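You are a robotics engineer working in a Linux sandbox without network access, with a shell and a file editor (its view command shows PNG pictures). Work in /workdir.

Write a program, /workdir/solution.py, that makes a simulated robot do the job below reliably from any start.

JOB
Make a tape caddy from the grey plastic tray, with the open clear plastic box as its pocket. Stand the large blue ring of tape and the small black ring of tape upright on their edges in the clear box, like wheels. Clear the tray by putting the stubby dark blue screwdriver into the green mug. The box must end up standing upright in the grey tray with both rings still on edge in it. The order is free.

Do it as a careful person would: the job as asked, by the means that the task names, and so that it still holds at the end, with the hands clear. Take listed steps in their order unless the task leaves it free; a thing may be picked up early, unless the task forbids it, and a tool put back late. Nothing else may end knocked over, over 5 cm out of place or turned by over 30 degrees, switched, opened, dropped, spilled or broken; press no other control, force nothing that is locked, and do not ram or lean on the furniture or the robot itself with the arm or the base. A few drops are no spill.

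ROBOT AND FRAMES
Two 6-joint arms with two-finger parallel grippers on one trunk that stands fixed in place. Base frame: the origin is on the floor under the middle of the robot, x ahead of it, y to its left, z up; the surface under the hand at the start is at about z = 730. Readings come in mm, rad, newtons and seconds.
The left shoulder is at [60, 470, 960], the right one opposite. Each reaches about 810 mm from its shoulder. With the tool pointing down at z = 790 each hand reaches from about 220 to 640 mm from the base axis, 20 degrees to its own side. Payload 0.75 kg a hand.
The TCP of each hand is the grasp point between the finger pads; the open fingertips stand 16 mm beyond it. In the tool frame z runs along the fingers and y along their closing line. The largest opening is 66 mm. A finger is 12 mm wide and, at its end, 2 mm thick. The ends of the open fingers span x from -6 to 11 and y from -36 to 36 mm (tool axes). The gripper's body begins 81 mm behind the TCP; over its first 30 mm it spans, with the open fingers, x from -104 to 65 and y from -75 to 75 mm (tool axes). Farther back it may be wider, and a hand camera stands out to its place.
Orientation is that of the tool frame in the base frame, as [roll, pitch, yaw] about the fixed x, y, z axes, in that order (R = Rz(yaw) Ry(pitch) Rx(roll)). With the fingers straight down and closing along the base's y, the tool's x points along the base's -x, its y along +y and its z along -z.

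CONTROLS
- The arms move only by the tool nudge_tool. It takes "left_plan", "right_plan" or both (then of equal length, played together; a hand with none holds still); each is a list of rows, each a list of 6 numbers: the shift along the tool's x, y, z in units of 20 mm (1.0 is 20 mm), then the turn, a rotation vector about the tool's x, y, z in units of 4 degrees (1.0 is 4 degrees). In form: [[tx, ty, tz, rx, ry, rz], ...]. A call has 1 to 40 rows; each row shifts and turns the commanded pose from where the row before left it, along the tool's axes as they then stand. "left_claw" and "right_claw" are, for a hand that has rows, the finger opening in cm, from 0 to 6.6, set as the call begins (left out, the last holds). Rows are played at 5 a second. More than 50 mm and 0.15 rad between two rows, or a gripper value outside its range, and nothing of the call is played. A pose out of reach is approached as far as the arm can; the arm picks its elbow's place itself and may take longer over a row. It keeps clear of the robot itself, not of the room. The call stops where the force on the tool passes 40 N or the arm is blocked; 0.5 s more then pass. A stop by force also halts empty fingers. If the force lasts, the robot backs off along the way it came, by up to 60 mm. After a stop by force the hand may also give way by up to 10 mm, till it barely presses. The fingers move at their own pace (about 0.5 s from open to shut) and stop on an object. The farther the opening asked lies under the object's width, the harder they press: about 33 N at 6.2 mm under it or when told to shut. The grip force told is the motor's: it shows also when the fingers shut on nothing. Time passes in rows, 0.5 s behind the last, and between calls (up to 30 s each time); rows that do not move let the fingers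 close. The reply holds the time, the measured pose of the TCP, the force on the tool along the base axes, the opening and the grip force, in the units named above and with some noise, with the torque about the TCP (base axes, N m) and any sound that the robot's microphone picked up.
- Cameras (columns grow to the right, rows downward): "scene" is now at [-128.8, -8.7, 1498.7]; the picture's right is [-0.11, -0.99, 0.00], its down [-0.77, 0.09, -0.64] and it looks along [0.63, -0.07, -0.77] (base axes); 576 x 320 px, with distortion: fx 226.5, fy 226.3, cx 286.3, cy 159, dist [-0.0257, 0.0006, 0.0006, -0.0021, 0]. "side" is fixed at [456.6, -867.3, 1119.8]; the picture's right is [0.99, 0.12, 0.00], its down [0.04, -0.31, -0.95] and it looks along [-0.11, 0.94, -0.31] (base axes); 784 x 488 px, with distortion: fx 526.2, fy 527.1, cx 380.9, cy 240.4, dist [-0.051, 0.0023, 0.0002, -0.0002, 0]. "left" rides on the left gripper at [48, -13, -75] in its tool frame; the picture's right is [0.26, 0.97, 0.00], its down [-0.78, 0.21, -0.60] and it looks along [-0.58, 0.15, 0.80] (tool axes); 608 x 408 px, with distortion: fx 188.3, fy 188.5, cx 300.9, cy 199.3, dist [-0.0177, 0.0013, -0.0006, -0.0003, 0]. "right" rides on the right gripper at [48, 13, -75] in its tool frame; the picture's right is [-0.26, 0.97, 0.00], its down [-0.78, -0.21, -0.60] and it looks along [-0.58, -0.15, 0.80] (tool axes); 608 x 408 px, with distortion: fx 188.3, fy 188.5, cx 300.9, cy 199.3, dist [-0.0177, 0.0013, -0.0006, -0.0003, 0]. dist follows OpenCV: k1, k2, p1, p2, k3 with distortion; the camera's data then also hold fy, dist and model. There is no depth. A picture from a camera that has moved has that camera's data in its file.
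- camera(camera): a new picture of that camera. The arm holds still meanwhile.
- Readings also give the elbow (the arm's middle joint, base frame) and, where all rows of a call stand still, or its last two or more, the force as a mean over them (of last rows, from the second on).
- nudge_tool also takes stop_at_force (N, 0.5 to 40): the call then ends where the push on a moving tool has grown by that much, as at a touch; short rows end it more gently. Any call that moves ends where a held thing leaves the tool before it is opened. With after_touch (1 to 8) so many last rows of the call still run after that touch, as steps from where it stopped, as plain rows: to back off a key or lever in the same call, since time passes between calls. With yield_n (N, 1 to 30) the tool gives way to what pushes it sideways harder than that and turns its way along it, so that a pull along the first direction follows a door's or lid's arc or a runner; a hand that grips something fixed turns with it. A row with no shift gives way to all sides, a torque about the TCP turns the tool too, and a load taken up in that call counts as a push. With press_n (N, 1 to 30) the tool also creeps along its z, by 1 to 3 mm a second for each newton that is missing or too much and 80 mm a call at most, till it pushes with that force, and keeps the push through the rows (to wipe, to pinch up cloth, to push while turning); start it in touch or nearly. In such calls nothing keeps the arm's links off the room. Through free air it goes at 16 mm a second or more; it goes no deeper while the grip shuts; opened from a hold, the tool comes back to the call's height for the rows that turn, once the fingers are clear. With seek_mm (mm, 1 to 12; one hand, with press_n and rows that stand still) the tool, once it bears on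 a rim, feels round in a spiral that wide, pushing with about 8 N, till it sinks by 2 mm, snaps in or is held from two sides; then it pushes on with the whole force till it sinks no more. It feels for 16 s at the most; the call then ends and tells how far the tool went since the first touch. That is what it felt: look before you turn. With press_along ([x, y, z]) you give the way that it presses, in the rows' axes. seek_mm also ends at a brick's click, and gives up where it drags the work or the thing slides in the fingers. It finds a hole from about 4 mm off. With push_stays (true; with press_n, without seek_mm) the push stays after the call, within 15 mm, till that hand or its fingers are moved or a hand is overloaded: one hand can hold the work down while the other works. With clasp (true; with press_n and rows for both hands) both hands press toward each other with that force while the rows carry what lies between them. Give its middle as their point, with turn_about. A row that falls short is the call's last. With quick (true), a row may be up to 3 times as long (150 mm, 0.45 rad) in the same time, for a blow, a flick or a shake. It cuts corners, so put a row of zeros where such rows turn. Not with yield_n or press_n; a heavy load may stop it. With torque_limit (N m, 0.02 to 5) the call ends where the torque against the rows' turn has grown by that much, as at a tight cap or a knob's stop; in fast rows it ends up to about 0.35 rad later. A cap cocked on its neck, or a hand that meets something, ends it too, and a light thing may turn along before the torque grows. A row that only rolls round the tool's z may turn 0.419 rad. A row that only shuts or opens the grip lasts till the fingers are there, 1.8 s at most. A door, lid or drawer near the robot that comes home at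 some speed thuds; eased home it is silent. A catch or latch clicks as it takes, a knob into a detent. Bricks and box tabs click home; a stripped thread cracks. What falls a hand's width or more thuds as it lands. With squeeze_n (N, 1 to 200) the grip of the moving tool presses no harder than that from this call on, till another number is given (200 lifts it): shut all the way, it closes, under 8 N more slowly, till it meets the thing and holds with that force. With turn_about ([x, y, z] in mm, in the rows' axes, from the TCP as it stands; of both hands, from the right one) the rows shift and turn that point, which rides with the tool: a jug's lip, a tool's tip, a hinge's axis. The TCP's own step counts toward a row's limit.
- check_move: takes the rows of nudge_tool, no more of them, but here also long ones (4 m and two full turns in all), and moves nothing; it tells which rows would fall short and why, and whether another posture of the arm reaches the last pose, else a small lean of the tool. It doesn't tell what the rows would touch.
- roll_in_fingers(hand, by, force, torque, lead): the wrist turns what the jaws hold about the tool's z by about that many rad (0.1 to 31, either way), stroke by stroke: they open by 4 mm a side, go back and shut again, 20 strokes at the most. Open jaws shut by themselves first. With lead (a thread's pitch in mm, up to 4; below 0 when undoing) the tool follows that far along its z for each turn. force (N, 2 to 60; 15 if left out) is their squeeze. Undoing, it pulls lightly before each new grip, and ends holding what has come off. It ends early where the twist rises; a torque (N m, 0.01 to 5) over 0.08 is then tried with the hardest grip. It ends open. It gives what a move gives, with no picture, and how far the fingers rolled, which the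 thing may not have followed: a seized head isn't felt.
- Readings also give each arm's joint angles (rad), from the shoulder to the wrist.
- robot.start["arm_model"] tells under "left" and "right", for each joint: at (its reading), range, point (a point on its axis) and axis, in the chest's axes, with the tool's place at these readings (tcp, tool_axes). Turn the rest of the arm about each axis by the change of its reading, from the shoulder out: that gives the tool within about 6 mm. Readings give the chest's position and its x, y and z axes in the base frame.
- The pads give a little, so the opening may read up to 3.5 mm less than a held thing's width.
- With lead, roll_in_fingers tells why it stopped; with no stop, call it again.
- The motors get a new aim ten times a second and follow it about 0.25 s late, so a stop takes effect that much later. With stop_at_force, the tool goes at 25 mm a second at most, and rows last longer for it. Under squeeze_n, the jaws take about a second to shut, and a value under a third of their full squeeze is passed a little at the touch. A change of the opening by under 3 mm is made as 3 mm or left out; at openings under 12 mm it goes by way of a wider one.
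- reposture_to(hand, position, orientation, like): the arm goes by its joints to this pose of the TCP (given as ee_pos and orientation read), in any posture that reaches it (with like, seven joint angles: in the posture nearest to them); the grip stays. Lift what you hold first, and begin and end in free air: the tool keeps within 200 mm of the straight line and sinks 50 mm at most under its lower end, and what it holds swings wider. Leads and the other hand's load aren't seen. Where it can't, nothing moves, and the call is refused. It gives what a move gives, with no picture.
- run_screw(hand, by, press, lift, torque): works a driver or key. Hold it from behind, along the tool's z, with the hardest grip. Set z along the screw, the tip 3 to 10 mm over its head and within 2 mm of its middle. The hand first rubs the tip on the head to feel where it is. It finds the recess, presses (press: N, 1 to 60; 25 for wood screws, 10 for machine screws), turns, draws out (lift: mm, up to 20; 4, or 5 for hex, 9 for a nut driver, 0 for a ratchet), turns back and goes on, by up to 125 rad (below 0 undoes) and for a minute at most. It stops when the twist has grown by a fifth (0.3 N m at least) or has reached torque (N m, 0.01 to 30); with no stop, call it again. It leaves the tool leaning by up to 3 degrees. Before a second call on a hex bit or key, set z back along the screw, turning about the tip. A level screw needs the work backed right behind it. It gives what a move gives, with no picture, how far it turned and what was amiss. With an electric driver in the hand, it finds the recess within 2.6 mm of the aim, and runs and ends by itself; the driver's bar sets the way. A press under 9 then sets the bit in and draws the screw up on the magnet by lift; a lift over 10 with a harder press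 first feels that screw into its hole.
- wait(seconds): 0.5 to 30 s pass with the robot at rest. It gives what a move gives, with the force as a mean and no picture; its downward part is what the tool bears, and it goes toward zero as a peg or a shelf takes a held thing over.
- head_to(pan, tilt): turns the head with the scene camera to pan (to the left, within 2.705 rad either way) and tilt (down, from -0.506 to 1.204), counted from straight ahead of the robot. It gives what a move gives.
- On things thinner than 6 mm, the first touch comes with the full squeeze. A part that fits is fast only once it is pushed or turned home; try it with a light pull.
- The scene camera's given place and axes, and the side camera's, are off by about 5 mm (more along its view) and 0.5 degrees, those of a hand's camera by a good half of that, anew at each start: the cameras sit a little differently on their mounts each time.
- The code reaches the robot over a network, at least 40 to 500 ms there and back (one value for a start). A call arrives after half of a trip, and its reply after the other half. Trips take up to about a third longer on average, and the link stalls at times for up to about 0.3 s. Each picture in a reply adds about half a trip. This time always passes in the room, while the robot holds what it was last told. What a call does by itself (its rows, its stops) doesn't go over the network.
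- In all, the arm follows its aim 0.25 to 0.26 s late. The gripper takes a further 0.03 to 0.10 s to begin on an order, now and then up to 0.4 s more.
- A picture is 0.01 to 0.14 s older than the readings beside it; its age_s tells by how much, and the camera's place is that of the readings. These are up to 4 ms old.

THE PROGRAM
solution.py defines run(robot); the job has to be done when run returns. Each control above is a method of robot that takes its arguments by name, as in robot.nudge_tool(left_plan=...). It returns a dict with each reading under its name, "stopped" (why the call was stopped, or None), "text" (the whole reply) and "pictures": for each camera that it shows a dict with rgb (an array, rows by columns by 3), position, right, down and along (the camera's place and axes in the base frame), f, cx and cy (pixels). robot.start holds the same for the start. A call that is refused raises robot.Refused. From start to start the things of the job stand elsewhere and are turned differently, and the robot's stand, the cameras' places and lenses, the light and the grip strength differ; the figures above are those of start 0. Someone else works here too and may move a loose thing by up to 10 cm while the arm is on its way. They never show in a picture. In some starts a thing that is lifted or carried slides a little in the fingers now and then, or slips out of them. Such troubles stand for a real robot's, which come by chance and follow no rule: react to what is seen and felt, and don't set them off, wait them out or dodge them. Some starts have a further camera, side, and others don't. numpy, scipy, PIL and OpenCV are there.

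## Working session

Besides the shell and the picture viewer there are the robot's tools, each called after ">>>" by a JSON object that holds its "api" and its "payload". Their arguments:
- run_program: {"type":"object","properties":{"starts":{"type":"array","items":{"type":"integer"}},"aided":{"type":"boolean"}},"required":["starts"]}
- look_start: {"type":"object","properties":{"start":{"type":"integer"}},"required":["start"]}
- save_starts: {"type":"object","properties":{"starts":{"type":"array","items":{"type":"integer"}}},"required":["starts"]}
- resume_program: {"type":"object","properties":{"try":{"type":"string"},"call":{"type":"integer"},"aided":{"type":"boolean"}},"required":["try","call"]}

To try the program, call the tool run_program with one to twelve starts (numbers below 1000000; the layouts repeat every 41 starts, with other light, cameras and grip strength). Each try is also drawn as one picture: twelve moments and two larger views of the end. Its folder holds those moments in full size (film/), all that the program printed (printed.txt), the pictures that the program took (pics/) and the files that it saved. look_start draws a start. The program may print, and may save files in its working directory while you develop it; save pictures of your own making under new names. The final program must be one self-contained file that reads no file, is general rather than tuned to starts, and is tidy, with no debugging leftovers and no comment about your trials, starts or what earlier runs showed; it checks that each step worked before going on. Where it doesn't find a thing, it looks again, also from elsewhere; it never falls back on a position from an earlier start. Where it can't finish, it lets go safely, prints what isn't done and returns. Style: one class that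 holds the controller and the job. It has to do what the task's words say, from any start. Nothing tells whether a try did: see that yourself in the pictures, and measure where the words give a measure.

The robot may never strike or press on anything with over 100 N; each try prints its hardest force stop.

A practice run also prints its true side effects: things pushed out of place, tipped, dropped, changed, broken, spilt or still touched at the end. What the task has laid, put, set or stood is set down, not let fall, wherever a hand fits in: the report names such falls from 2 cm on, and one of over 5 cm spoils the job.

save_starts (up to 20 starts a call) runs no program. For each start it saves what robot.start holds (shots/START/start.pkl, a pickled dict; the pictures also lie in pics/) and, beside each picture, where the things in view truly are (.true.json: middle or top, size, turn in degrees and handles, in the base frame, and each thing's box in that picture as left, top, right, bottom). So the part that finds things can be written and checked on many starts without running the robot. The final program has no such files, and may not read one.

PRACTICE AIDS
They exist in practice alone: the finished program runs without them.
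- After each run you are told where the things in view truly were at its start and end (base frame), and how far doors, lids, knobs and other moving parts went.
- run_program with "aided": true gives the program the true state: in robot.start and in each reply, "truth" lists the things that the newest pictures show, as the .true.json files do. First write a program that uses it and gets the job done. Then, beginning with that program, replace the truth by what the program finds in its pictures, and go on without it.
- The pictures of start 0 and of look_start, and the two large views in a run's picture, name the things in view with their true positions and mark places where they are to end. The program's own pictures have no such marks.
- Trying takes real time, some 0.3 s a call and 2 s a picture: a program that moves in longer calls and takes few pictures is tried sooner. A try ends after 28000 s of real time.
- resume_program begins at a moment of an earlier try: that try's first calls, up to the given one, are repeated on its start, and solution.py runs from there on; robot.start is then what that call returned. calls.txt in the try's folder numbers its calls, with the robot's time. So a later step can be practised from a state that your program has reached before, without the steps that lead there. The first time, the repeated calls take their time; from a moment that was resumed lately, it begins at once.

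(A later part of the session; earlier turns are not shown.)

```bash
cd /workdir/dev; ls; wc -l core.py; grep -n "def \|^class " core.py
```

```text
b1.py
b3.py
bak
bench.py
build.py
cal0.pkl
cal1.pkl
cal3.pkl
cal8.pkl
ck.py
cl.py
cm.py
cm2.py
common.py
core.py
debug.py
ed.py
exp2.py
exp3.py
fe.py
fe2.py
fin.py
fit1.py
gap.py
gq.py
jq.py
jq2.py
kin.py
lg.sh
list.py
list2.py
m.png
m2.png
mo.py
off.py
p1.py
p2.py
pr.py
prof.npy
q1.py
rp.py
st.py
t1.py
t10.py
t11.py
t12.py
t2.py
t3.py
t4.py
t5.py
t6.py
t7.py
t8.py
t9.py
u1.py
u2.py
u3.py
u4.py
u5.py
v1.py
v2.py
v3.py
v4.py
vp.py
w1.py
w2.py
w3.py
x1.py
x2.py
xb.py
1291 core.py
28:def rigid(rotation, position):
34:def frame(x=0, y=0, z=0, yaw=0, pitch=0, roll=0):
41:def frames(**choices):
47:def twist(motion):
51:def untwist(pose):
55:def adjoint(pose):
61:def apply(pose, points):
65:def apart(pose, others):
70:def variances(turn, shift):
74:def outline(half, radius, step=7.0):
88:def around(heading, radial, axial):
92:def edge_rows(points, tangents, left, right, channel, sign):
99:def nearby(rows):
104:def loop(radius, height, channel, sign, half=(0, 0), angles=(None, 90), step=7.0):
113:def shell(profile, channel, half=(0, 0), step=7.0):
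132:def hold(rest, pads, opening, release, widths, cost=0, threaded=False, entry=None):
141:def make_ring(name, radius, core, width, channel, tint):
161:def make_driver():
174:def make_box():
186:def job_things():
198:def finger_lines(width):
205:def finger_edges(width):
214:def finger_points(width):
221:def hand_points(side):
230:class Failed(Exception):
234:class Caddy:
235:    def __init__(self, robot):
255:    def make_hand(self, name):
266:    def read_pose(self, hand):
270:    def width(self, hand):
274:    def forward(hand, joints):
281:    def inverse(hand, pose):
294:    def true_pose(self, hand, joints, errors=None):
298:    def joints_for(self, hand, pose):
302:    def joints(self, hand):
305:    def tool(self, hand):
310:    def add_unknowns(self, covariance):
318:    def locate(self, view):
327:    def note(self, view, thing, match, trusted):
349:    def calibrate(self):
364:    def calibrate_fingers(self, view):
380:    def told_pose(picture):
384:    def take(self, hand=None):
388:    def make_view(self, picture, hand):
411:    def hide_fingers(self, view):
421:    def table_white(self, view, rgb):
432:    def pixels(view, points):
439:    def trace(self, view, edges, poses):
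454:    def slopes_across(view, line, reach):
464:    def find_edges(self, view, line, reach):
475:    def fit(self, view, edges, rough, start, doubt, reaches=(7, 5, 3, 3)):
508:    def vote(self, view, edges, poses, step):
536:    def freedom(pose, shift, turn, propped):
542:    def beyond(holder, points):
549:    def support(self, thing, points):
554:    def settled(self, thing, pose):
563:    def fit_resting(self, view, thing, pose, propped):
579:    def attitudes(thing, propped):
589:    def believable(self, view, thing, points):
595:    def search(self, view, thing, centre, span):
621:    def cover(self, view, thing):
629:    def hide_others(self, view, thing):
640:    def recognise(self, view, thing, wanted):
664:    def collar_in_mug(self, view):
673:    def observe(self, view, wanted):
697:    def look(self, hand=None, *wanted):
708:    def check_grip(self, view):
728:    def viewpoint(self, hand, thing, point):
746:    def visit(self, thing, point, hands):
755:    def seek(self, thing):
773:    def verify(self, *things):
777:    def survey(self):
794:    def cells(points):
799:    def widen(heights, margin):
803:    def map_table(self):
821:    def heights(self, limit=300, without=None):
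831:    def clearance(self, heights, points):
837:    def strain(self, hand, poses, opening, without=None):
855:    def rim_strain(self, hand, poses, opening, holder):
862:    def open_spots(self, thing):
873:    def lag(hand, joints, way):
882:    def order(self, control, **arguments):
888:    def take_over(self, hand):
894:    def play(self, hand, poses, opening=None):
908:    def follow(self, hand, path, opening=None, learn=True):
927:    def eased(motion, speed):
932:    def line(self, hand, start, goal, speed):
936:    def glide(self, hand, *goals, speed=12, opening=None, within=None, learn=True):
949:    def travel(self, hand, goal):
972:    def home(hand):
975:    def parked(self, hand):
978:    def park(self, *hands):
983:    def make_way(self, hand):
986:    def set_fingers(self, hand, opening):
991:    def variants(self, thing):
999:    def pick_cost(self, hand, thing, hold, tools):
1011:    def place_cost(self, hand, thing, hold, goal, tools):
1021:    def ways_to(self, goal, hand, thing, hold, grips):
1026:    def final_goal(self, thing, hand=None):
1048:    def table_goal(self, thing, hand):
1067:    def plans(self, thing, make_goal):
1084:    def choose(self, thing):
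1101:    def pick(self, plan):
1132:    def hover(self, hand, make_goal):
1154:    def place(self, hand, make_goal):
1170:    def let_go(self, hand):
1180:    def unload(self, hand):
1188:    def loss(self, hand):
1193:    def unsettle(self, thing):
1199:    def transfer(self, plan):
1211:    def lower(self, hand):
1220:    def in_place(self, thing):
1230:    def astray(self, thing):
1235:    def ready_for(self, thing):
1240:    def recover(self):
1248:    def attempt(self, action, *arguments):
1257:    def step(self, thing):
1268:    def advance(self, thing):
1275:    def work(self):
1285:    def run(self):
1290:def run(robot):
```

```bash
cd /workdir/dev; sed -n 1,330p core.py
```

```text
"""Make a tape caddy: screwdriver into the mug, box into the tray, both rings on edge in the box.

Lengths are in mm. Poses are 4 x 4 matrices, small motions are six numbers (turn in rad, shift).
"""
from types import SimpleNamespace as Record

import cv2
import numpy as np
from numpy.linalg import inv, norm
from scipy.spatial.transform import Rotation

TABLE = 730.0
DEGREE = np.pi / 180
UPPER_ARM, FOREARM, HAND = 305.9, 300.0, 199.8
JOINT_LOW = np.array([-2.9, -1.0, 0.42, -2.9, 0.3, -2.95])
JOINT_HIGH = np.array([2.9, 1.36, 2.7, 2.9, 2.1, 2.95])
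BLUE, DARK, GREEN, FAINT, HAZE = range(5)
PAD = np.array([3.0, 0, 8])
CELL, MAP_CORNER, MAP_SHAPE = 5, np.array([0, -900]), (200, 360)
MARGINS = (0, 5, 10, 15, 20, 30)
LEVER = np.array([100, 100, 100, 1, 1, 1])
WORKSPACE = (500, -160), (310, 580)
NO_MATCH = Record(quality=0, seen=0, score=0)
STRONGEST = np.array([np.inf, np.inf, np.inf, 10, 14])
ALWAYS, NEVER = np.array([0, 0, 0, 1.0]), np.array([0, 0, 0, -1.0])


def rigid(rotation, position):
    pose = np.zeros(np.shape(position)[:-1] + (4, 4))
    pose[..., :3, :3], pose[..., :3, 3], pose[..., 3, 3] = rotation, position, 1
    return pose


def frame(x=0, y=0, z=0, yaw=0, pitch=0, roll=0):
    """The pose with this place and these angles (degrees); arrays give an array of poses."""
    values = np.stack(np.broadcast_arrays(x, y, z, yaw, pitch, roll), -1).astype(float)
    turn = Rotation.from_euler("ZYX", values[..., 3:].reshape(-1, 3), degrees=True)
    return rigid(turn.as_matrix().reshape(values.shape[:-1] + (3, 3)), values[..., :3])


def frames(**choices):
    """The poses for all combinations of the given choices."""
    grids = np.meshgrid(*choices.values(), indexing="ij")
    return frame(**{name: grid.ravel() for name, grid in zip(choices, grids)})


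def twist(motion):
    return rigid(Rotation.from_rotvec(motion[..., :3]).as_matrix(), motion[..., 3:])


def untwist(pose):
    return np.concatenate([Rotation.from_matrix(pose[..., :3, :3]).as_rotvec(), pose[..., :3, 3]], -1)


def adjoint(pose):
    """Carries a small motion from the pose's own axes into its parent's."""
    turn = pose[:3, :3]
    return np.block([[turn, 0 * turn], [np.cross(pose[:3, 3], turn.T).T, turn]])


def apply(pose, points):
    return points @ np.swapaxes(pose[..., :3, :3], -1, -2) + pose[..., None, :3, 3]


def apart(pose, others):
    """How much poses differ, with a turn counted as the shift that it causes at a hand's length."""
    return norm(untwist(inv(pose) @ others) * LEVER, axis=-1)


def variances(turn, shift):
    return np.diag(np.r_[np.ones(3) * turn * DEGREE, np.ones(3) * shift] ** 2)


def outline(half, radius, step=7.0):
    """Centres of curvature and headings of the normals around a rounded rectangle."""
    corners = np.array(half) * [[1, 1], [-1, 1], [-1, -1], [1, -1], [1, 1]]
    count = max(4, round(radius * np.pi / 2 / step))
    rows = []
    for k in range(4):
        rows += [(*corners[k], (k + (i + 0.5) / count) * np.pi / 2, np.pi / 4 / count) for i in range(count)]
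        run = corners[k + 1] - corners[k]
        pieces = int(norm(run) / step)
        rows += [(*(corners[k] + run * (i + 0.5) / pieces), (k + 1) * np.pi / 2, 0) for i in range(pieces)]
    rows = np.array(rows)
    return rows[:, :2], rows[:, 2], rows[:, 3]


def around(heading, radial, axial):
    return np.c_[radial * np.cos(heading), radial * np.sin(heading), axial + 0 * heading]


def edge_rows(points, tangents, left, right, channel, sign):
    """Edge samples. One is seen where just one of the faces beside it looks at the camera."""
    planes = [np.tile(face, (len(points), 1)) if np.ndim(face) == 1
              else np.c_[face, -np.sum(face * points, 1)] for face in (left, right)]
    return np.c_[points, tangents, planes[0], planes[1], np.tile([channel, sign, np.inf], (len(points), 1))]


def nearby(rows):
    """Marks edge samples as fine detail that shows only from close by."""
    return np.c_[rows[:, :-1], np.full(len(rows), 330)]


def loop(radius, height, channel, sign, half=(0, 0), angles=(None, 90), step=7.0):
    """A closed line with a contrast across it, seen from between two angles off the shape's axis."""
    centres, heading, _ = outline(half, radius, step)
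    points = np.c_[centres, 0 * heading] + around(heading, radius, height)
    right, left = (NEVER if angle is None else around(heading, -np.cos(angle * DEGREE), np.sin(angle * DEGREE))
                   for angle in angles)
    return edge_rows(points, around(heading + np.pi / 2, 1, 0), left, right, channel, sign)


def shell(profile, channel, half=(0, 0), step=7.0):
    """The possible silhouette of a body whose profile (radius, height) is swept round an outline."""
    profile = np.array(profile, float)
    centres, heading, facet = outline(half, profile[:, 0].max(), step)
    base = np.c_[centres, 0 * heading]
    runs = np.diff(profile, axis=0)
    normals = np.r_[[[0, -1]], runs[:, ::-1] * [1, -1], [[0, 1]]]
    rows = [edge_rows(base + around(heading, *corner), around(heading + np.pi / 2, 1, 0),
                      around(heading, *normals[i + 1]), around(heading, *normals[i]), channel, 1)
            for i, corner in enumerate(profile)]
    for corner, run, normal in zip(profile, runs, normals[1:]):
        pieces = max(1, round(norm(run) / step))
        for i in range(pieces):
            points = base + around(heading, *(corner + run * (i + 0.5) / pieces))
            rows.append(edge_rows(points, around(heading, *run), around(heading - facet, *normal),
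                                  around(heading + facet, *normal), channel, 1)[facet > 0])
    return np.vstack(rows)


def hold(rest, pads, opening, release, widths, cost=0, threaded=False, entry=None):
    """A way of gripping, given by poses of the pads over the spot that the thing rests on.

    A threaded grip has a finger through a ring's hole; the entry is a waypoint just before the grip.
    """
    return Record(grips=inv(rest) @ pads.reshape(-1, 4, 4) @ frame(*-PAD), opening=opening, release=release,
                  widths=widths, cost=cost, threaded=threaded, entry=frame() if entry is None else entry)


def make_ring(name, radius, core, width, channel, tint):
    small, flat, upright = core < 30, frame(z=width / 2), frame(z=radius, pitch=90)
    heading = outline((0, 0), core, radius / 7)[1]
    holes = np.vstack([edge_rows(around(heading, core, side * width / 2), around(heading + np.pi / 2, 1, 0),
                                 np.array([0, 0, side, -width / 2 - 70]), NEVER, channel, -side) for side in (1, -1)])
    edges = [shell([(radius, -width / 2), (radius, width / 2)], channel, step=radius / 7),
             nearby(holes) if small else holes]
    walls = frames(y=(radius + core - 3) / 2 * np.array([-1, 1]), z=[14.5], pitch=[148, 154, 180, 206, 212])
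    holds = [hold(upright, frame(z=2 * radius - 0.88 * (radius - core), yaw=90, pitch=180), 66,
                  width + (9 if small else 20), (width - 5, width + 3)),
             hold(flat, walls, *((28, 26) if small else (42, 40)), (radius - core - 4, radius - core + 9),
                  cost=3 * small, threaded=True)]
    if small:
        holds.append(hold(flat, frames(z=[13], pitch=[210, 214]), 66, 66, (2 * radius - 6, 2 * radius + 2),
                          entry=frame(pitch=-212) @ frame(x=28) @ frame(pitch=212)))
    return Record(name=name, edges=np.vstack(edges), radius=radius, width=width, tint=(channel, tint),
                  sure=0.82 if small else 0.7, rough=0.5, rests=[(flat, 0), (upright, 180)], holds=holds,
                  symmetry=frames(yaw=np.arange(0, 360, 12), roll=[0, 180]), leans=frames(pitch=[12, 32, 52, 72]))


def make_driver():
    profile, rest = [(9, -5), (13.5, -2), (13, 6), (16.5, 18), (18, 31), (16, 41), (9, 47)], frame(z=16.5, pitch=90)
    grip, collar = shell(profile, DARK, step=5), shell(profile, BLUE, step=5)
    edges = [grip[grip[:, 2] > 6.5], collar[collar[:, 2] < 5.5], shell([(2.8, -47.5), (2.8, -33)], DARK, step=4),
             nearby(loop(13, 6.5, BLUE, -1, angles=(None, 170), step=5))]
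    handle = frames(x=[26], z=[15], yaw=[0, 180], pitch=[138, 144, 152, 165, 180, 195, 208, 218])
    shaft = frame(x=-26, z=16, yaw=[0, 0, 0, 180, 180, 180], pitch=[145, 150, 155, 205, 210, 215])
    return Record(name="screwdriver", edges=np.vstack(edges), radius=48, tint=(BLUE, 1.5), sure=0.62, rough=1.5,
                  rests=[(rest, 360)], symmetry=frames(yaw=[0, -10, 10]), leans=frames(pitch=[50, 70, 90, 110, 130]),
                  holds=[hold(rest, handle, 54, 54, (24, 40)),
                         hold(rest, shaft, 36, 16, (1.5, 10), cost=np.repeat([2.5, 1], 3))])


def make_box():
    edges = [loop(24.6, 59, HAZE, 1, (57, 21), (-89, 15)), nearby(loop(22.3, 59, FAINT, -1, (57, 21), (-89, 22))),
             loop(22.8, 60, FAINT, -1, (57, 21), (22, 89)), nearby(loop(19.2, 56.5, FAINT, 1, (57, 21), (-75, 8))),
             loop(14, 9, FAINT, -1, (54, 18), (-45, 18)), loop(17.5, 3, HAZE, 1, (54, 18), (8, 89))]
    walls = frames(x=[-25, 0, 25], y=[-38], z=[45], roll=[10])[:, None] @ frames(
        yaw=[0, 180], pitch=[154, 172, 188, 198, 206, 214])
    cost = np.repeat([0.4, 0, 0.4], 12) + np.tile([2, 0.3, 0, 0, 0, 0], 6)
    return Record(name="box", edges=np.vstack(edges), radius=88, tint=(FAINT, -99), sure=0.56, rough=1.0,
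                  rests=[(frame(), 180)], symmetry=frames(yaw=[0, 180]), inside=(75, 40), height=61,
                  leans=frame(pitch=[12, 0], roll=[0, 16]), holds=[hold(frame(), walls, 36, 24, (1.5, 12), cost)])


def job_things():
    """The things' edges and colours, grips, and ways of resting, each with the turn after which it repeats."""
    wall = shell([(36.5, 2), (40, 92)], DARK)
    rims = [loop(38.9, 94, DARK, -1, angles=(-10, 89)), loop(36.2, 93.6, DARK, 1, angles=(-60, 60))]
    tray = Record(name="tray", edges=shell([(11, 0), (14, 32)], DARK, (86, 61), 10), tint=(DARK, -0.6), sure=0.65,
                  rough=1.0, rests=[(frame(), 180)], inside=(97, 72), height=32)
    mug = Record(name="mug", edges=np.vstack([wall[wall[:, 2] < 90], *rims]), tint=(GREEN, 3), sure=0.56,
                 rough=1.0, rests=[(frame(), 0)], inside=35, height=95)
    return [tray, make_ring("blue ring", 55.8, 41.6, 25, BLUE, 2.5), make_ring("black ring", 31, 20.7, 19, DARK, 4),
            mug, make_driver(), make_box()]


def finger_lines(width):
    """Per finger, the ends of its tip edge, inner edge and outer edge as the hand camera sees them."""
    ends = np.array([[15.22, 0.27, 18.06], [5.77, -0.14, 14.86], [4.12, -1.48, 28.93],
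                     [-26.14, 6.61, -56.56], [19.58, 22.93, -35.64], [4.91, -4.19, 32.92]])
    return [((ends + [0, width / 2, 0]) * [1, side, 1]).reshape(3, 2, 3) for side in (-1, 1)]


def finger_edges(width):
    rows = []
    for side, lines in zip((-1, 1), finger_lines(width)):
        for (a, b), span in zip(lines, ((0.3, 0.7, 3), (0.08, 0.8, 10), (0.25, 0.93, 10))):
            points = a + np.linspace(*span)[:, None] * (b - a)
            rows.append(edge_rows(points, np.tile((b - a) * side, (len(points), 1)), ALWAYS, NEVER, DARK, 1))
    return np.vstack(rows)


def finger_points(width):
    sections = np.array([[-80, -26, 24, 7, 30], [-57, -26, 24, 6.6, 30], [-35, -19, 20, 4.5, 23], [16, -4, 10, 0, 2.5]])
    rows = [[np.interp(z, sections[:, 0], column) for column in sections.T] for z in range(-80, 17, 12)]
    return np.array([[x, side * (width / 2 + y), z] for z, *spans in rows
                     for x in spans[:2] for y in spans[2:] for side in (-1, 1)])


def hand_points(side):
    """Points on the gripper's body: rail, camera, camera bracket and wrist."""
    blocks = [frames(x=[-28, 4, 36], y=np.linspace(-75, 75, 9), z=[-81, -111]),
              frames(x=[36, 50, 64], y=side * 13 + np.array([-14, 0, 14]), z=[-64, -90]),
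              frames(x=[-106, -86, -66], y=[-24, 0, 24], z=[-95, -130]),
              frames(yaw=np.arange(0, 360, 45), z=np.arange(-240, -120, 28)) @ frame(x=36)]
    return np.vstack([block[:, :3, 3] for block in blocks])


class Failed(Exception):
    """A step did not work out; the job goes on from what is seen next."""


class Caddy:
    def __init__(self, robot):
        self.robot = robot
        self.reading = robot.start
        self.things = job_things()
        self.tray, self.blue, self.black, self.mug, self.driver, self.box = self.things
        for thing in self.things:
            thing.pose, thing.mark, thing.tried, thing.bumps = None, None, [], 0
            thing.carried = thing.checked = thing.lost = thing.propped = thing.fell = False
            thing.body = np.unique(thing.edges[:, :3].round(), axis=0)
        self.mug.body = np.vstack([self.mug.body, loop(68, 75, DARK, 1)[:, :3]])
        self.driver.holder, self.box.holder = self.mug, self.tray
        self.black.holder = self.blue.holder = self.box
        self.clutter = np.zeros(MAP_SHAPE, np.float32)
        self.errors, self.prior, self.covariance = np.zeros(0), np.zeros((0, 0)), np.zeros((0, 0))
        self.sightings, self.views, self.whites = [], [], {}
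        self.scene_slots = self.add_unknowns(variances(0.5, 5))
        self.right, self.left = self.hands = [self.make_hand(name) for name in ("right", "left")]

    # ---------------------------------------------------------------- arms

    def make_hand(self, name):
        start = self.robot.start
        hand = Record(name=name, held=None, hold=None, grip=None, bias=np.zeros((2, 6)), aligned=False,
                      body=hand_points(1 if name == "right" else -1),
                      shoulder=np.array(start["arm_model"][name]["point"][1]) + start["chest position"])
        spread = np.r_[np.array([0.8, 0.6, 0.6, 2.5, 1.8, 2.8]) * DEGREE, 4, 4, 4, [0.2 * DEGREE] * 3, 3, 2.5, 3.5]
        hand.slots = self.add_unknowns(np.diag(spread ** 2))
        hand.command = self.read_pose(hand)
        hand.mount = inv(hand.command) @ self.told_pose(start["pictures"][name])
        return hand

    def read_pose(self, hand):
        turn = Rotation.from_euler("xyz", self.reading[hand.name + "_orientation"])
        return rigid(turn.as_matrix(), np.array(self.reading[hand.name + "_ee_pos"]))

    def width(self, hand):
        return self.reading[hand.name + "_width"]

    @staticmethod
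    def forward(hand, joints):
        """The tool pose that the robot reads at these joint angles."""
        q = np.moveaxis(joints, -1, 0) / DEGREE
        return (frame(*hand.shoulder, yaw=q[0], pitch=q[1]) @ frame(z=UPPER_ARM, pitch=q[2])
                @ frame(z=FOREARM, yaw=q[3], pitch=q[4]) @ frame(z=HAND, yaw=q[5]))

    @staticmethod
    def inverse(hand, pose):
        """Joint angles for tool poses as read, with the elbow up; out of reach the arm is straight."""
        wrist = pose[..., :3, 3] - HAND * pose[..., :3, 2] - hand.shoulder
        heading = np.arctan2(wrist[..., 1], wrist[..., 0])
        bend = np.arccos(np.clip((np.sum(wrist ** 2, -1) - UPPER_ARM ** 2 - FOREARM ** 2)
                                 / (2 * UPPER_ARM * FOREARM), -1, 1))
        lean = (np.arctan2(norm(wrist[..., :2], axis=-1), wrist[..., 2])
                - np.arctan2(FOREARM * np.sin(bend), UPPER_ARM + FOREARM * np.cos(bend)))
        rest = np.swapaxes(frame(yaw=heading / DEGREE, pitch=(lean + bend) / DEGREE), -1, -2) @ pose
        return np.stack([heading, lean, bend, np.arctan2(rest[..., 1, 2], rest[..., 0, 2]),
                         np.arccos(np.clip(rest[..., 2, 2], -1, 1)),
                         np.arctan2(rest[..., 2, 1], -rest[..., 2, 0])], -1)

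    def true_pose(self, hand, joints, errors=None):
        errors = self.errors[hand.slots] if errors is None else errors
        return rigid(np.eye(3), errors[..., 6:9]) @ self.forward(hand, joints + errors[..., :6])

    def joints_for(self, hand, pose):
        errors = self.errors[hand.slots]
        return self.inverse(hand, frame(*-errors[6:9]) @ pose) - errors[:6]

    def joints(self, hand):
        return self.inverse(hand, self.read_pose(hand))

    def tool(self, hand):
        return self.true_pose(hand, self.joints(hand))

    # ---------------------------------------------------------------- calibration

    def add_unknowns(self, covariance):
        """Makes room for more errors to be estimated, and returns their places."""
        old, new = len(self.errors), len(covariance)
        self.errors = np.r_[self.errors, np.zeros(new)]
        self.prior, self.covariance = np.pad(self.prior, (0, new)), np.pad(self.covariance, (0, new))
        self.prior[old:, old:], self.covariance[old:, old:] = inv(covariance), covariance
        return np.arange(old, old + new)

    def locate(self, view):
        """Sets the view's camera pose, how it changes with each error, and how uncertain it is."""
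        view.slots = view.hand.slots if view.hand else self.scene_slots
        trials = self.errors[view.slots] + 1e-5 * np.eye(len(view.slots) + 1, len(view.slots), -1)
        base = self.true_pose(view.hand, view.joints, trials) @ view.hand.mount if view.hand else view.told
        poses = base @ twist(trials[:, -6:])
        view.pose, view.slopes = poses[0], untwist(inv(poses[0]) @ poses[1:]).T / 1e-5
        view.doubt = view.slopes @ self.covariance[np.ix_(view.slots, view.slots)] @ view.slopes.T

    def note(self, view, thing, match, trusted):
        """Keeps a sighting of a resting thing; if a trusted one shows it moved, it becomes a new landmark."""
        lever = adjoint(inv(match.pose) @ view.pose)
        wobble = lever @ variances(0.15, 0.8) @ lever.T + variances(0.3, 0.4)
```

```bash
cd /workdir/dev; sed -n 330,800p core.py
```

```text
        wobble = lever @ variances(0.15, 0.8) @ lever.T + variances(0.3, 0.4)
        information = match.information * 0.3 * match.quality ** 4
        weight = np.linalg.solve(np.eye(6) + information @ wobble, information)
        for fresh in (thing.mark is None, True):
            if fresh and not trusted:
                return
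            if fresh:
                slots = self.add_unknowns(self.freedom(match.rest, 100, 60, match.propped))
                thing.mark = Record(pose=match.rest, slots=slots)
            slots = np.r_[view.slots, thing.mark.slots]
            slopes = np.c_[-lever @ view.slopes, np.eye(6)]
            miss = match.pull - untwist(inv(match.pose) @ thing.mark.pose @ twist(self.errors[thing.mark.slots]))
            doubt = slopes @ self.covariance[np.ix_(slots, slots)] @ slopes.T
            if fresh or miss @ np.linalg.solve(np.eye(6) + weight @ doubt, weight @ miss) < 40:
                break
        self.sightings.append((slots, slopes, miss + slopes @ self.errors[slots], weight))
        self.calibrate()
        self.locate(view)

    def calibrate(self):
        """Fits the arms' and cameras' errors and the things' places to all sightings so far."""
        for turn in range(4):
            normal, pull = self.prior.copy(), np.zeros(len(self.errors))
            for slots, slopes, goal, weight in self.sightings:
                miss = goal - slopes @ self.errors[slots]
                weighted = slopes.T @ weight / (1 + (turn > 0) * miss @ weight @ miss / 20)
                normal[np.ix_(slots, slots)] += weighted @ slopes
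                pull[slots] += weighted @ goal
            self.covariance = inv(normal)
            self.errors = self.covariance @ pull
        for thing in self.things:
            if thing.mark:
                thing.pose = thing.mark.pose @ twist(self.errors[thing.mark.slots])

    def calibrate_fingers(self, view):
        """Ties a hand's camera to its fingers, as they show against the table."""
        self.locate(view)
        tool = self.true_pose(view.hand, view.joints)
        match = self.fit(Record(**{**vars(view), "hidden": view.hidden * 0}), finger_edges(view.width), 0, tool,
                         variances(0.3, 4), (14, 10, 6, 3, 3, 2))
        if match.quality > 0.5:
            slots, slopes = view.slots[-6:], -adjoint(inv(match.pose) @ view.pose)
            goal = match.pull - untwist(inv(match.pose) @ tool) + slopes @ self.errors[slots]
            weight = np.linalg.solve(np.eye(6) + match.information @ variances(0.1, 0.4), match.information)
            self.sightings.append((slots, slopes, goal, weight))
        return match.quality > 0.5

    # ---------------------------------------------------------------- pictures

    @staticmethod
    def told_pose(picture):
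        axes = Rotation.from_matrix(np.array([picture["right"], picture["down"], picture["along"]]).T)
        return rigid(axes.as_matrix(), np.array(picture["position"]))

    def take(self, hand=None):
        name = hand.name if hand else "scene"
        return self.make_view(self.robot.camera(camera=name)["pictures"][name], hand)

    def make_view(self, picture, hand):
        """A picture without distortion, as contrast channels, with the fingers marked as hiding."""
        lens = np.array([[picture["f"], 0, picture["cx"]], [0, picture.get("fy", picture["f"]), picture["cy"]],
                         [0, 0, 1]])
        rgb = cv2.undistort(picture["rgb"].astype(np.float32), lens, np.array(picture.get("dist", [0.0] * 5)))
        view = Record(hand=hand, lens=lens, told=self.told_pose(picture), hidden=np.ones(rgb.shape[:2], np.uint8))
        view.hidden[3:-3, 3:-3] = 0
        if hand:
            view.joints, view.width = self.inverse(hand, view.told @ inv(hand.mount)), self.width(hand)
        self.locate(view)
        if hand:
            self.hide_fingers(view)
        view.covered = view.hidden
        rgb = cv2.GaussianBlur(rgb, (0, 0), 0.7)
        colour = rgb / self.table_white(view, rgb)
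        red, green, blue = np.moveaxis(colour, -1, 0)
        light = colour.mean(2)
        view.channels = np.dstack([np.maximum(blue - red, 0) / (light + 0.35) / 0.075, -np.log(red + 0.25) / 0.08,
                                   (green - (red + blue) / 2) / (light + 0.15) / 0.05, -np.log(light + 0.05) / 0.008,
                                   -np.log(np.abs(light - 0.8) + 0.2) / 0.024])
        view.bare = (light > 0.68) & (np.ptp(colour, axis=2) < 0.16)
        return view

    def hide_fingers(self, view):
        mask = np.zeros_like(view.hidden)
        for tip, inner, outer in finger_lines(view.width):
            ends = np.array([outer[0], outer[0] + 0.8 * (outer[1] - outer[0]), tip[0], tip[1],
                             inner[0] + 0.2 * (inner[1] - inner[0]), inner[1]])
            corners = self.pixels(view, apply(self.true_pose(view.hand, view.joints), ends))[0]
            corners[[0, -1]] += 20 * (corners[[0, -1]] - corners[[1, -2]])
            cv2.fillConvexPoly(mask, cv2.convexHull(corners.round().astype(np.int32)), 1)
        view.hidden |= cv2.dilate(mask, np.ones((11, 11), np.uint8))

    def table_white(self, view, rgb):
        """The table's colour in this camera, from its first picture."""
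        name = view.hand.name if view.hand else "scene"
        if name not in self.whites:
            spots = frames(x=np.arange(300, 650, 10), y=np.arange(-450, 300, 10), z=TABLE)[:, :3, 3]
            place, shown = self.pixels(view, spots)
            colours = rgb[place[shown, 1].astype(int), place[shown, 0].astype(int)]
            self.whites[name] = np.median(colours[colours.sum(1) >= np.median(colours.sum(1))], 0)
        return self.whites[name]

    @staticmethod
    def pixels(view, points):
        """Where points lie in a picture, and whether they are in its open part."""
        local = (points - view.pose[:3, 3]) @ (view.pose[:3, :3] @ view.lens.T)
        place = local[..., :2] / np.maximum(local[..., 2:], 1)
        cell = np.clip(place + 0.5, 0, np.array(view.hidden.shape[::-1]) - 1).astype(int)
        return place, (local[..., 2] > 20) & (view.hidden[cell[..., 1], cell[..., 0]] == 0)

    def trace(self, view, edges, poses):
        """The edge samples that show at each of these poses, with their outward normals in the picture."""
        eyes = inv(poses) @ view.pose[:, 3]
        sides = (eyes @ edges[:, 6:10].T > 0).astype(np.int8) - (eyes @ edges[:, 10:14].T > 0)
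        which, sample = np.nonzero(sides * (norm(eyes, axis=1, keepdims=True) < edges[:, 16]))
        points = apply(poses, edges[:, :3])[which, sample]
        tangents = (edges[:, 3:6] @ np.swapaxes(poses[:, :3, :3], 1, 2))[which, sample]
        planes = np.cross(points - view.pose[:3, 3], tangents) * sides[which, sample, None]
        normals = planes @ view.pose[:3, :2]
        size = norm(normals, axis=1, keepdims=True) + 1e-9
        place, shown = self.pixels(view, points)
        return Record(which=which, points=points, place=place, shown=shown, normals=normals / size,
                      planes=planes / size, channel=edges[sample, 14].astype(int), sign=edges[sample, 15])

    @staticmethod
    def slopes_across(view, line, reach):
        """The contrast across each edge sample, in half-pixel steps along its normal."""
        steps = np.arange(-reach - 1.5, reach + 1.51, 0.5)
        spots = (line.place[:, None] + steps[:, None] * line.normals[:, None]).astype(np.float32)
        along = np.float32(line.normals[:, None, ::-1] * [1, -1] * (2 if view.hand else 0.7))
        values = sum(cv2.remap(view.channels, spots + side * along, None, cv2.INTER_LINEAR) for side in (-1, 0, 1))
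        values = values[np.arange(len(spots)), :, line.channel] / 3
        hidden = cv2.remap(view.hidden, spots, None, cv2.INTER_NEAREST, borderValue=1)[:, 2:-2]
        return (values[:, :-4] - values[:, 4:]) / 2 * line.sign[:, None] * (hidden == 0)

    def find_edges(self, view, line, reach):
        """How far along each normal the likeliest edge lies, and how strong it is."""
        slope, steps = self.slopes_across(view, line, reach), np.arange(-reach, reach + 0.1, 0.5)
        before, peak, after = slope[:, :-2], slope[:, 1:-1], slope[:, 2:]
        strength = np.maximum(peak, 0) * (peak >= before) * (peak > after) * (before * after != 0)
        strength *= peak < STRONGEST[line.channel, None]
        best = np.arange(len(slope)), np.argmax(strength / (strength + 1.5) * (1 - 0.5 * (steps / reach) ** 2), 1)
        bend = np.minimum(before[best] - 2 * peak[best] + after[best], -1e-6)
        offset = steps[best[1]] + np.clip((before[best] - after[best]) / bend / 4, -0.5, 0.5)
        return offset, strength[best]

    def fit(self, view, edges, rough, start, doubt, reaches=(7, 5, 3, 3)):
        """Lays a shape on the picture's edges, moving it no more than its doubt makes likely."""
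        pose, prior = start, inv(doubt)
        for reach in reaches:
            line = self.trace(view, edges, pose[None])
            if line.shown.sum() < 12:
                return NO_MATCH
            depth = (line.points - view.pose[:3, 3]) @ view.pose[:3, 2]
            planes = line.planes @ pose[:3, :3] * (view.lens[0, 0] / np.maximum(depth, 20))[:, None]
            leeway = np.hypot(1, rough * norm(planes, axis=1))
            offset, strength = self.find_edges(view, line, reach + round(np.median(leeway[line.shown]) - 1))
            slopes = np.c_[np.cross(apply(inv(pose), line.points), planes), planes]
            shaded = (line.points[:, 2] < TABLE + 6) & (line.channel < FAINT)
            worth = line.shown * np.where(shaded, 0.1, 1)
            trust = worth * np.clip(strength - 0.25, 0, 1) * min(1, 60 / worth.sum())
            strayed, step = untwist(inv(start) @ pose), np.zeros(6)
            for turn in range(6):
                scale = np.maximum(0.8 * leeway, reach * 0.6 ** turn)
                weight = trust / leeway ** 2 / (1 + ((offset - slopes @ step) / scale) ** 2) ** 2
                information, pull = slopes.T * weight @ slopes / 0.6, slopes.T @ (weight * offset) / 0.6
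                step = np.linalg.solve(information + prior, pull - prior @ strayed)
            pose = pose @ twist(step)
        close = np.abs(offset - slopes @ step) < leeway * np.where(shaded, 2.2, 1.1)
        agree = close * np.clip(2 * strength - 0.5, 0, 1)
        line.place += (slopes @ step)[:, None] * line.normals
        contrast = self.slopes_across(view, line, 0)[:, 1]
        signed = np.clip(contrast / 0.8, -1, 1) * (contrast < STRONGEST[line.channel])
        quality, seen = (signed + agree) @ worth / worth.sum() / 2, line.shown.mean()
        strayed = untwist(inv(start) @ pose)
        return Record(pose=pose, quality=quality, seen=seen, information=information,
                      score=quality * seen ** 0.3 - strayed @ prior @ strayed / 200,
                      pull=np.linalg.solve(information + prior / 100, pull - information @ step))

    def vote(self, view, edges, poses, step):
        """How well the picture's edges back each pose, give or take a step."""
        distance = np.median(norm(poses[:, :3, 3] - view.pose[:3, 3], axis=1))
        slack = int(np.clip(round(0.7 * step * view.lens[0, 0] / distance), 1, 6))
        maps = np.zeros((5, 16) + view.hidden.shape, np.uint8)
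        for channel in np.unique(edges[:, 14]).astype(int):
            smooth = cv2.GaussianBlur(view.channels[..., channel], (0, 0), 0.3 * slack)
            across, down = (cv2.Sobel(smooth, cv2.CV_32F, *order) / -8 for order in ((1, 0), (0, 1)))
            size = np.hypot(across, down) + 1e-6
            peak = cv2.dilate(size, np.ones((3, 3), np.uint8))
            crest = (size >= 0.8 * peak) & (peak < STRONGEST[channel])
            strength = (np.clip(1.3 * size - 0.3, 0, 1) * 255 * crest).astype(np.uint8)
            for k, angle in enumerate(np.arange(16) * np.pi / 8):
                facing = across * np.cos(angle) + down * np.sin(angle) > 0.93 * size
                maps[channel, k] = cv2.dilate(strength * facing, np.ones((2 * slack + 1,) * 2, np.uint8))
        scores = []
        for part in np.array_split(poses, 1 + len(poses) * len(edges) // 600000):
            line = self.trace(view, edges, part)
            outward, cell = (line.normals * line.sign[:, None])[line.shown], (line.place[line.shown] + 0.5).astype(int)
            sector = np.round(np.arctan2(outward[:, 1], outward[:, 0]) * 8 / np.pi).astype(int) % 16
            backing = maps[line.channel[line.shown], sector, cell[:, 1], cell[:, 0]] / 255 - 0.35
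            scores.append(np.bincount(line.which[line.shown], backing, len(part))
                          / np.maximum(np.bincount(line.which, minlength=len(part)), 1))
        return np.concatenate(scores)

    # ---------------------------------------------------------------- finding things

    @staticmethod
    def freedom(pose, shift, turn, propped):
        """The doubt about a resting thing: it may shift and turn; only a propped one may also tip and rise."""
        axes, (tip, rise) = np.kron(np.eye(2), pose[:3, :3]), (15, 20) if propped else (0.4, 0.5)
        return axes.T @ variances(np.array([tip, tip, turn]), np.array([shift, shift, rise])) @ axes

    @staticmethod
    def beyond(holder, points):
        """How far points lie outside the opening of the tray, the box or the mug, seen from above."""
        if holder.pose is None:
            return np.full(np.shape(points)[:-1], np.inf)
        local = np.abs((points - holder.pose[:3, 3]) @ holder.pose[:3, :2])
        return (local - holder.inside).max(-1) if np.ndim(holder.inside) else norm(local, axis=-1) - holder.inside

    def support(self, thing, points):
        """The height of what a thing rests on at these places."""
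        holders = [holder for holder in (self.tray, self.box) if holder is not thing and thing is not self.tray]
        return TABLE + sum(4.0 * (self.beyond(holder, points) < 0) for holder in holders)

    def settled(self, thing, pose):
        """The resting pose nearest to this one."""
        rest = max((rest for rest, _ in thing.rests), key=lambda r: -abs(abs(r[2, 2]) - abs(pose[2, 2])))
        axis = pose[:3, 2]
        level = np.array([0, 0, np.sign(axis[2])]) if abs(rest[2, 2]) > 0.5 else axis * [1, 1, 0] / norm(axis[:2])
        turn = Rotation.from_rotvec(np.cross(axis, level) * np.arccos(min(1, axis @ level))
                                    / max(norm(np.cross(axis, level)), 1e-9)).as_matrix()
        return rigid(turn @ pose[:3, :3], np.r_[pose[:2, 3], self.support(thing, pose[:3, 3]) + rest[2, 3]])

    def fit_resting(self, view, thing, pose, propped):
        """Fits a thing as resting level or, if it may be propped and that fits clearly better, as such."""
        lever = adjoint(inv(pose) @ view.pose)
        doubt = lever @ (view.doubt + variances(0.2, 1)) @ lever.T + self.freedom(pose, 8, 8, propped)
        match = self.fit(view, thing.edges, thing.rough, pose, doubt, (10, 7) * propped + (7, 5, 3, 3))
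        if match is NO_MATCH:
            return match
        match.rest, match.propped = self.settled(thing, match.pose), propped
        if propped:
            level = self.fit_resting(view, thing, match.rest, False)
            if level.quality > match.quality - 0.12 or apply(match.pose, thing.body)[:, 2].min() < TABLE - 8:
                return level
            match.rest, match.score = match.pose, match.score - 0.1
        return match

    @staticmethod
    def attitudes(thing, propped):
        """Sets of poses of a thing over a spot: as it rests there, or leaning on or lying upon something."""
        for rest, period in thing.rests:
            yield frame(yaw=np.arange(-period / 2, period / 2 + 1e-6, 10)) @ rest, False
        if propped:
            poses = frames(yaw=np.arange(0, 360, 15))[:, None] @ thing.leans
            lowest = apply(poses, thing.body)[..., 2].min(-1)
            for lift in (0, 25, 55):
                yield (frame(z=lift - lowest) @ poses).reshape(-1, 4, 4), True

    def believable(self, view, thing, points):
        """Whether a view is from near enough and, for the clear box, steep enough to tell a thing's place."""
        rays = view.pose[:3, 3] - points - [0, 0, 20]
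        lengths = norm(rays, axis=-1)
        return (lengths < 380) & (rays[..., 2] > lengths * (0.75 if thing is self.box else 0.2))

    def search(self, view, thing, centre, span):
        """The best match for a thing resting anyhow within a span about a centre."""
        step = 6 if max(span) < 150 else 8
        spots = frames(x=centre[0] + np.arange(-span[0], span[0] + 1, step),
                       y=centre[1] + np.arange(-span[1], span[1] + 1, step))
        spots[:, 2, 3] = self.support(thing, spots[:, :3, 3])
        middles = spots[:, :3, 3] + [0, 0, 25]
        place = self.pixels(view, middles)[0]
        shown = np.all((place > 0) & (place < view.hidden.shape[::-1]), 1)
        if view.hand:
            shown &= self.believable(view, thing, spots[:, :3, 3])
        plain = (view.channels[..., thing.tint[0]] < thing.tint[1]) | (view.hidden > 0)
        away = cv2.distanceTransform(plain.astype(np.uint8), cv2.DIST_L2, 3)[tuple(place[shown].astype(int).T[::-1])]
        spots = spots[shown][away * norm(middles[shown] - view.pose[:3, 3], axis=1) / view.lens[0, 0] < 55]
        matches = [NO_MATCH]
        for attitudes, propped in self.attitudes(thing, thing.propped and bool(view.hand)) if len(spots) else []:
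            poses = (spots[:, None] @ attitudes).reshape(-1, 4, 4)
            scores = self.vote(view, thing.edges[::2 + propped], poses, step)
            for _ in range(4):
                best = poses[np.argmax(scores)]
                if scores.max() < 0.05:
                    break
                matches.append(self.fit_resting(view, thing, best, propped))
                scores[norm((poses - best)[:, :3] * [40, 40, 40, 1], axis=(1, 2)) < 18] = 0
        return max(matches, key=lambda match: match.score * (match.seen > 0.5))

    def cover(self, view, thing):
        """The part of a picture that a thing may cover."""
        mask, points = np.zeros_like(view.hidden), apply(thing.pose, thing.edges[:, :3])
        points = points[(points - view.pose[:3, 3]) @ view.pose[:3, 2] > 20]
        if len(points):
            cv2.fillConvexPoly(mask, cv2.convexHull(self.pixels(view, points)[0].astype(np.int32)), 1)
        return cv2.dilate(mask, np.ones((5, 5), np.uint8))

    def hide_others(self, view, thing):
        """Marks the parts of a picture where other things may cover this one."""
        view.hidden, eye = view.covered.copy(), view.pose[:3, 3]
        for other in (self.blue, self.black, self.mug, self.driver):
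            if other is thing or other.pose is None or other.carried or thing.pose is None:
                continue
            if other is self.driver and self.in_place(other):
                continue
            if thing is self.box or thing is self.tray or norm(other.pose[:3, 3] - eye) < norm(thing.pose[:3, 3] - eye):
                view.hidden |= self.cover(view, other)

    def recognise(self, view, thing, wanted):
        """A thing's match where it is expected or, if it is wanted or has gone from there, farther off."""
        self.hide_others(view, thing)
        areas = [WORKSPACE] * wanted
        if thing.pose is not None:
            centre = thing.pose[:2, 3]
            match = self.fit_resting(view, thing, thing.pose, thing.propped and bool(view.hand))
            shortfall = 0.2 if match.seen > 0.7 else 0.35 if wanted and match.seen > 0.45 else np.inf
            gone = match.quality < thing.sure - shortfall and bool(self.believable(view, thing, thing.pose[:3, 3]))
            if gone or (wanted and match.quality < 0.8):
                other = self.search(view, thing, centre, (45, 45))
                match = other if other.quality > thing.sure and other.score > match.score + 0.04 else match
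            if match.seen > 0.35 and match.quality > thing.sure - 0.11:
                return match
            thing.checked, thing.lost = thing.checked and not gone, thing.lost or gone
            if match.seen < 0.5 and not thing.lost:
                return None
            areas = [(centre, (130, 130))] * (gone or wanted) + areas
        for centre, span in areas:
            match = self.search(view, thing, centre, span)
            if match.seen > 0.6 and match.quality > thing.sure:
                return match
        return None

    def collar_in_mug(self, view):
        """Whether the screwdriver is not known to be elsewhere, and its dark blue collar shows in the mug."""
        if not (self.driver.pose is None or self.driver.lost or self.in_place(self.driver)):
            return False
        spots = apply(self.mug.pose, frames(x=np.arange(-33, 34, 2), y=np.arange(-33, 34, 2), z=93)[:, :3, 3])
        place, shown = self.pixels(view, spots[self.beyond(self.mug, spots) < -2])
        colours = view.channels[tuple((place[shown] + 0.5).astype(int).T[::-1])]
        return np.sum((colours[:, BLUE] > 3) & (colours[:, DARK] > 2)) > 0.025 * len(place)

    def observe(self, view, wanted):
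        """Follows all things that the view shows, searches it for the wanted ones, and names those seen.

        A thing that turns up far from where it was counts as seen only once a second view bears that out.
        """
        seen = []
        for thing in self.things:
            if thing is self.driver and not thing.carried and self.mug.name in seen and self.collar_in_mug(view):
                thing.pose, thing.mark = self.mug.pose @ frame(z=54, pitch=180), None
                thing.checked, thing.lost, thing.propped = True, False, False
                seen.append(thing.name)
            elif not (thing.carried or (thing is self.driver and thing.checked and self.in_place(thing))):
                match = self.recognise(view, thing, thing.name in wanted)
                if match:
                    close = bool(self.believable(view, thing, match.rest[:3, 3]))
                    expected = thing.pose is not None and bool(norm((match.rest - thing.pose)[:2, 3]) < 130)
                    self.note(view, thing, match, close or (thing.name in wanted and not view.hand))
                    thing.checked &= expected
                    if close and expected:
                        thing.checked, thing.lost, thing.propped = True, False, match.propped
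                        seen.append(thing.name)
        view.hidden = view.covered
        return seen

    def look(self, hand=None, *wanted):
        """Takes a picture, learns all it can from it, and tells whether the wanted things were seen."""
        view = self.take(hand)
        if hand and hand.held:
            self.check_grip(view)
        elif hand and not hand.aligned:
            hand.aligned = self.calibrate_fingers(view)
        seen = self.observe(view, [thing.name for thing in wanted])
        self.views.append(Record(**{**vars(view), "channels": None}))
        return all(thing.name in seen for thing in wanted)

    def check_grip(self, view):
        """Measures how the held thing sits in the fingers."""
        hand, thing = view.hand, view.hand.held
        tool = self.true_pose(hand, view.joints)
        lever = adjoint(hand.grip @ frame(*PAD))
        doubt = lever @ variances(np.array([4, 8, 4]), np.array([5, 1.5, 5])) @ lever.T
        matches = [NO_MATCH]
        for slides in (frames(x=[0]), frames(x=[-7, 0, 7], z=[0, 8], pitch=[-40, -25, -12, 0, 12, 25, 40])):
            if max(match.quality for match in matches) < thing.sure + 0.05:
                matches += [self.fit(view, thing.edges, thing.rough, start, doubt, (16, 10, 6, 4, 3))
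                            for start in tool @ frame(*PAD) @ slides @ inv(hand.grip @ frame(*PAD))]
        best = max(matches, key=lambda match: match.score)
        if best.quality > thing.sure - 0.12:
            hand.grip = inv(best.pose) @ tool
        elif view.width < 1:
            raise self.loss(hand)
        thing.pose = tool @ inv(hand.grip)
        if thing is not self.box:
            view.covered = view.covered | self.cover(view, thing)

    def viewpoint(self, hand, thing, point):
        """A clear pose that shows a point from above, beside any load, unlike the hand's latest views."""
        aims = frames(x=[-15], y=[-100, 100], z=[170, 210]) if hand.held else frames(z=[150, 190])
        attitudes = frames(yaw=np.arange(0, 360, 20), pitch=[150, 165, 180, 195, 210, 225])
        poses = (frame(*point) @ attitudes[:, None] @ inv(aims)).reshape(-1, 4, 4)
        joints, rays = self.joints_for(hand, poses), (poses @ hand.mount)[:, :3, 3] - point
        cost = self.strain(hand, poses, 66) + np.minimum(self.strain(hand, frame(z=-45) @ poses, 66), 4)
        cost += 0.15 * np.abs(joints - self.joints(hand)).max(1)
        cost += 12 * np.maximum(0, 0.88 - rays[:, 2] / norm(rays, axis=1))
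        sight = point + rays[:, None] * np.linspace(0.1, 0.5, 17)[:, None]
        cost += 1.5 * (self.heights(0, thing)[self.cells(sight)] > sight[..., 2] + 20).any(1)
        if hand.held:
            cost[self.clearance(self.heights(), apply(poses @ inv(hand.grip), hand.held.body[::3])) < 15] = np.inf
        for view in self.views[-8:]:
            if view.hand is hand:
                cost += np.exp(-norm((joints - view.joints) * [2, 1, 1, 2, 2, 0.7], axis=1))
        return Record(hand=hand, pose=poses[np.argmin(cost)], cost=cost.min() + 1.5 * self.parked(hand))

    def visit(self, thing, point, hands):
        """Looks for a thing at a place, with the hand that gets the better view."""
        best = min((self.viewpoint(hand, thing, point) for hand in hands), key=lambda option: option.cost)
        if not np.isfinite(best.cost):
            return False
        self.make_way(best.hand)
        self.travel(best.hand, best.pose)
        return self.look(best.hand, thing)

    def seek(self, thing):
        """Looks for a thing where it was; then, lying anyhow, where the head shows it and all over the table."""
        for from_head in (False, True):
            if from_head:
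                thing.lost, thing.propped = True, bool(thing.tried)
                self.park(*self.hands)
                self.look(None, thing)
            if thing.pose is not None and any(self.visit(thing, thing.pose[:3, 3], self.hands) for _ in range(3)):
                return True
        spots = frames(x=[330, 560], y=[-650, -450, -250, -50, 130, 300], z=TABLE)[:, :3, 3]
        spots = sorted(spots, key=lambda spot: spot[1] if thing.pose is None else norm(spot - thing.pose[:3, 3]))
        for spot in spots:
            before = thing.mark
            if self.visit(thing, spot, self.hands) or (
                    thing.mark is not before and self.visit(thing, thing.pose[:3, 3], self.hands)):
                return True
        return False

    def verify(self, *things):
        """Seeks those of the things that have not been seen since they may last have moved."""
        return all(thing.checked or self.seek(thing) for thing in things)

    def survey(self):
        """Finds the things, maps the table and learns both arms' errors from a round of views."""
        for hand in self.hands:
            self.attempt(self.take_over, hand)
        self.attempt(self.park, *self.hands)
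        self.order(self.robot.head_to, pan=-0.1, tilt=0.9)
        self.look(None, *self.things)
        for hand, things in ((self.left, [self.mug, self.blue, self.mug, self.blue]),
                             (self.right, [self.box, self.tray, self.black, self.blue, self.driver, self.box])):
            for thing in things:
                self.map_table()
                if thing.pose is not None:
                    self.attempt(self.visit, thing, thing.pose[:3, 3], [hand])

    # ---------------------------------------------------------------- free space

    @staticmethod
    def cells(points):
        index = np.clip((points[..., :2] - MAP_CORNER) / CELL + 0.5, 0, np.array(MAP_SHAPE) - 1).astype(int)
        return index[..., 0], index[..., 1]

    @staticmethod
    def widen(heights, margin):
        size = 2 * round(margin / CELL) + 1
```

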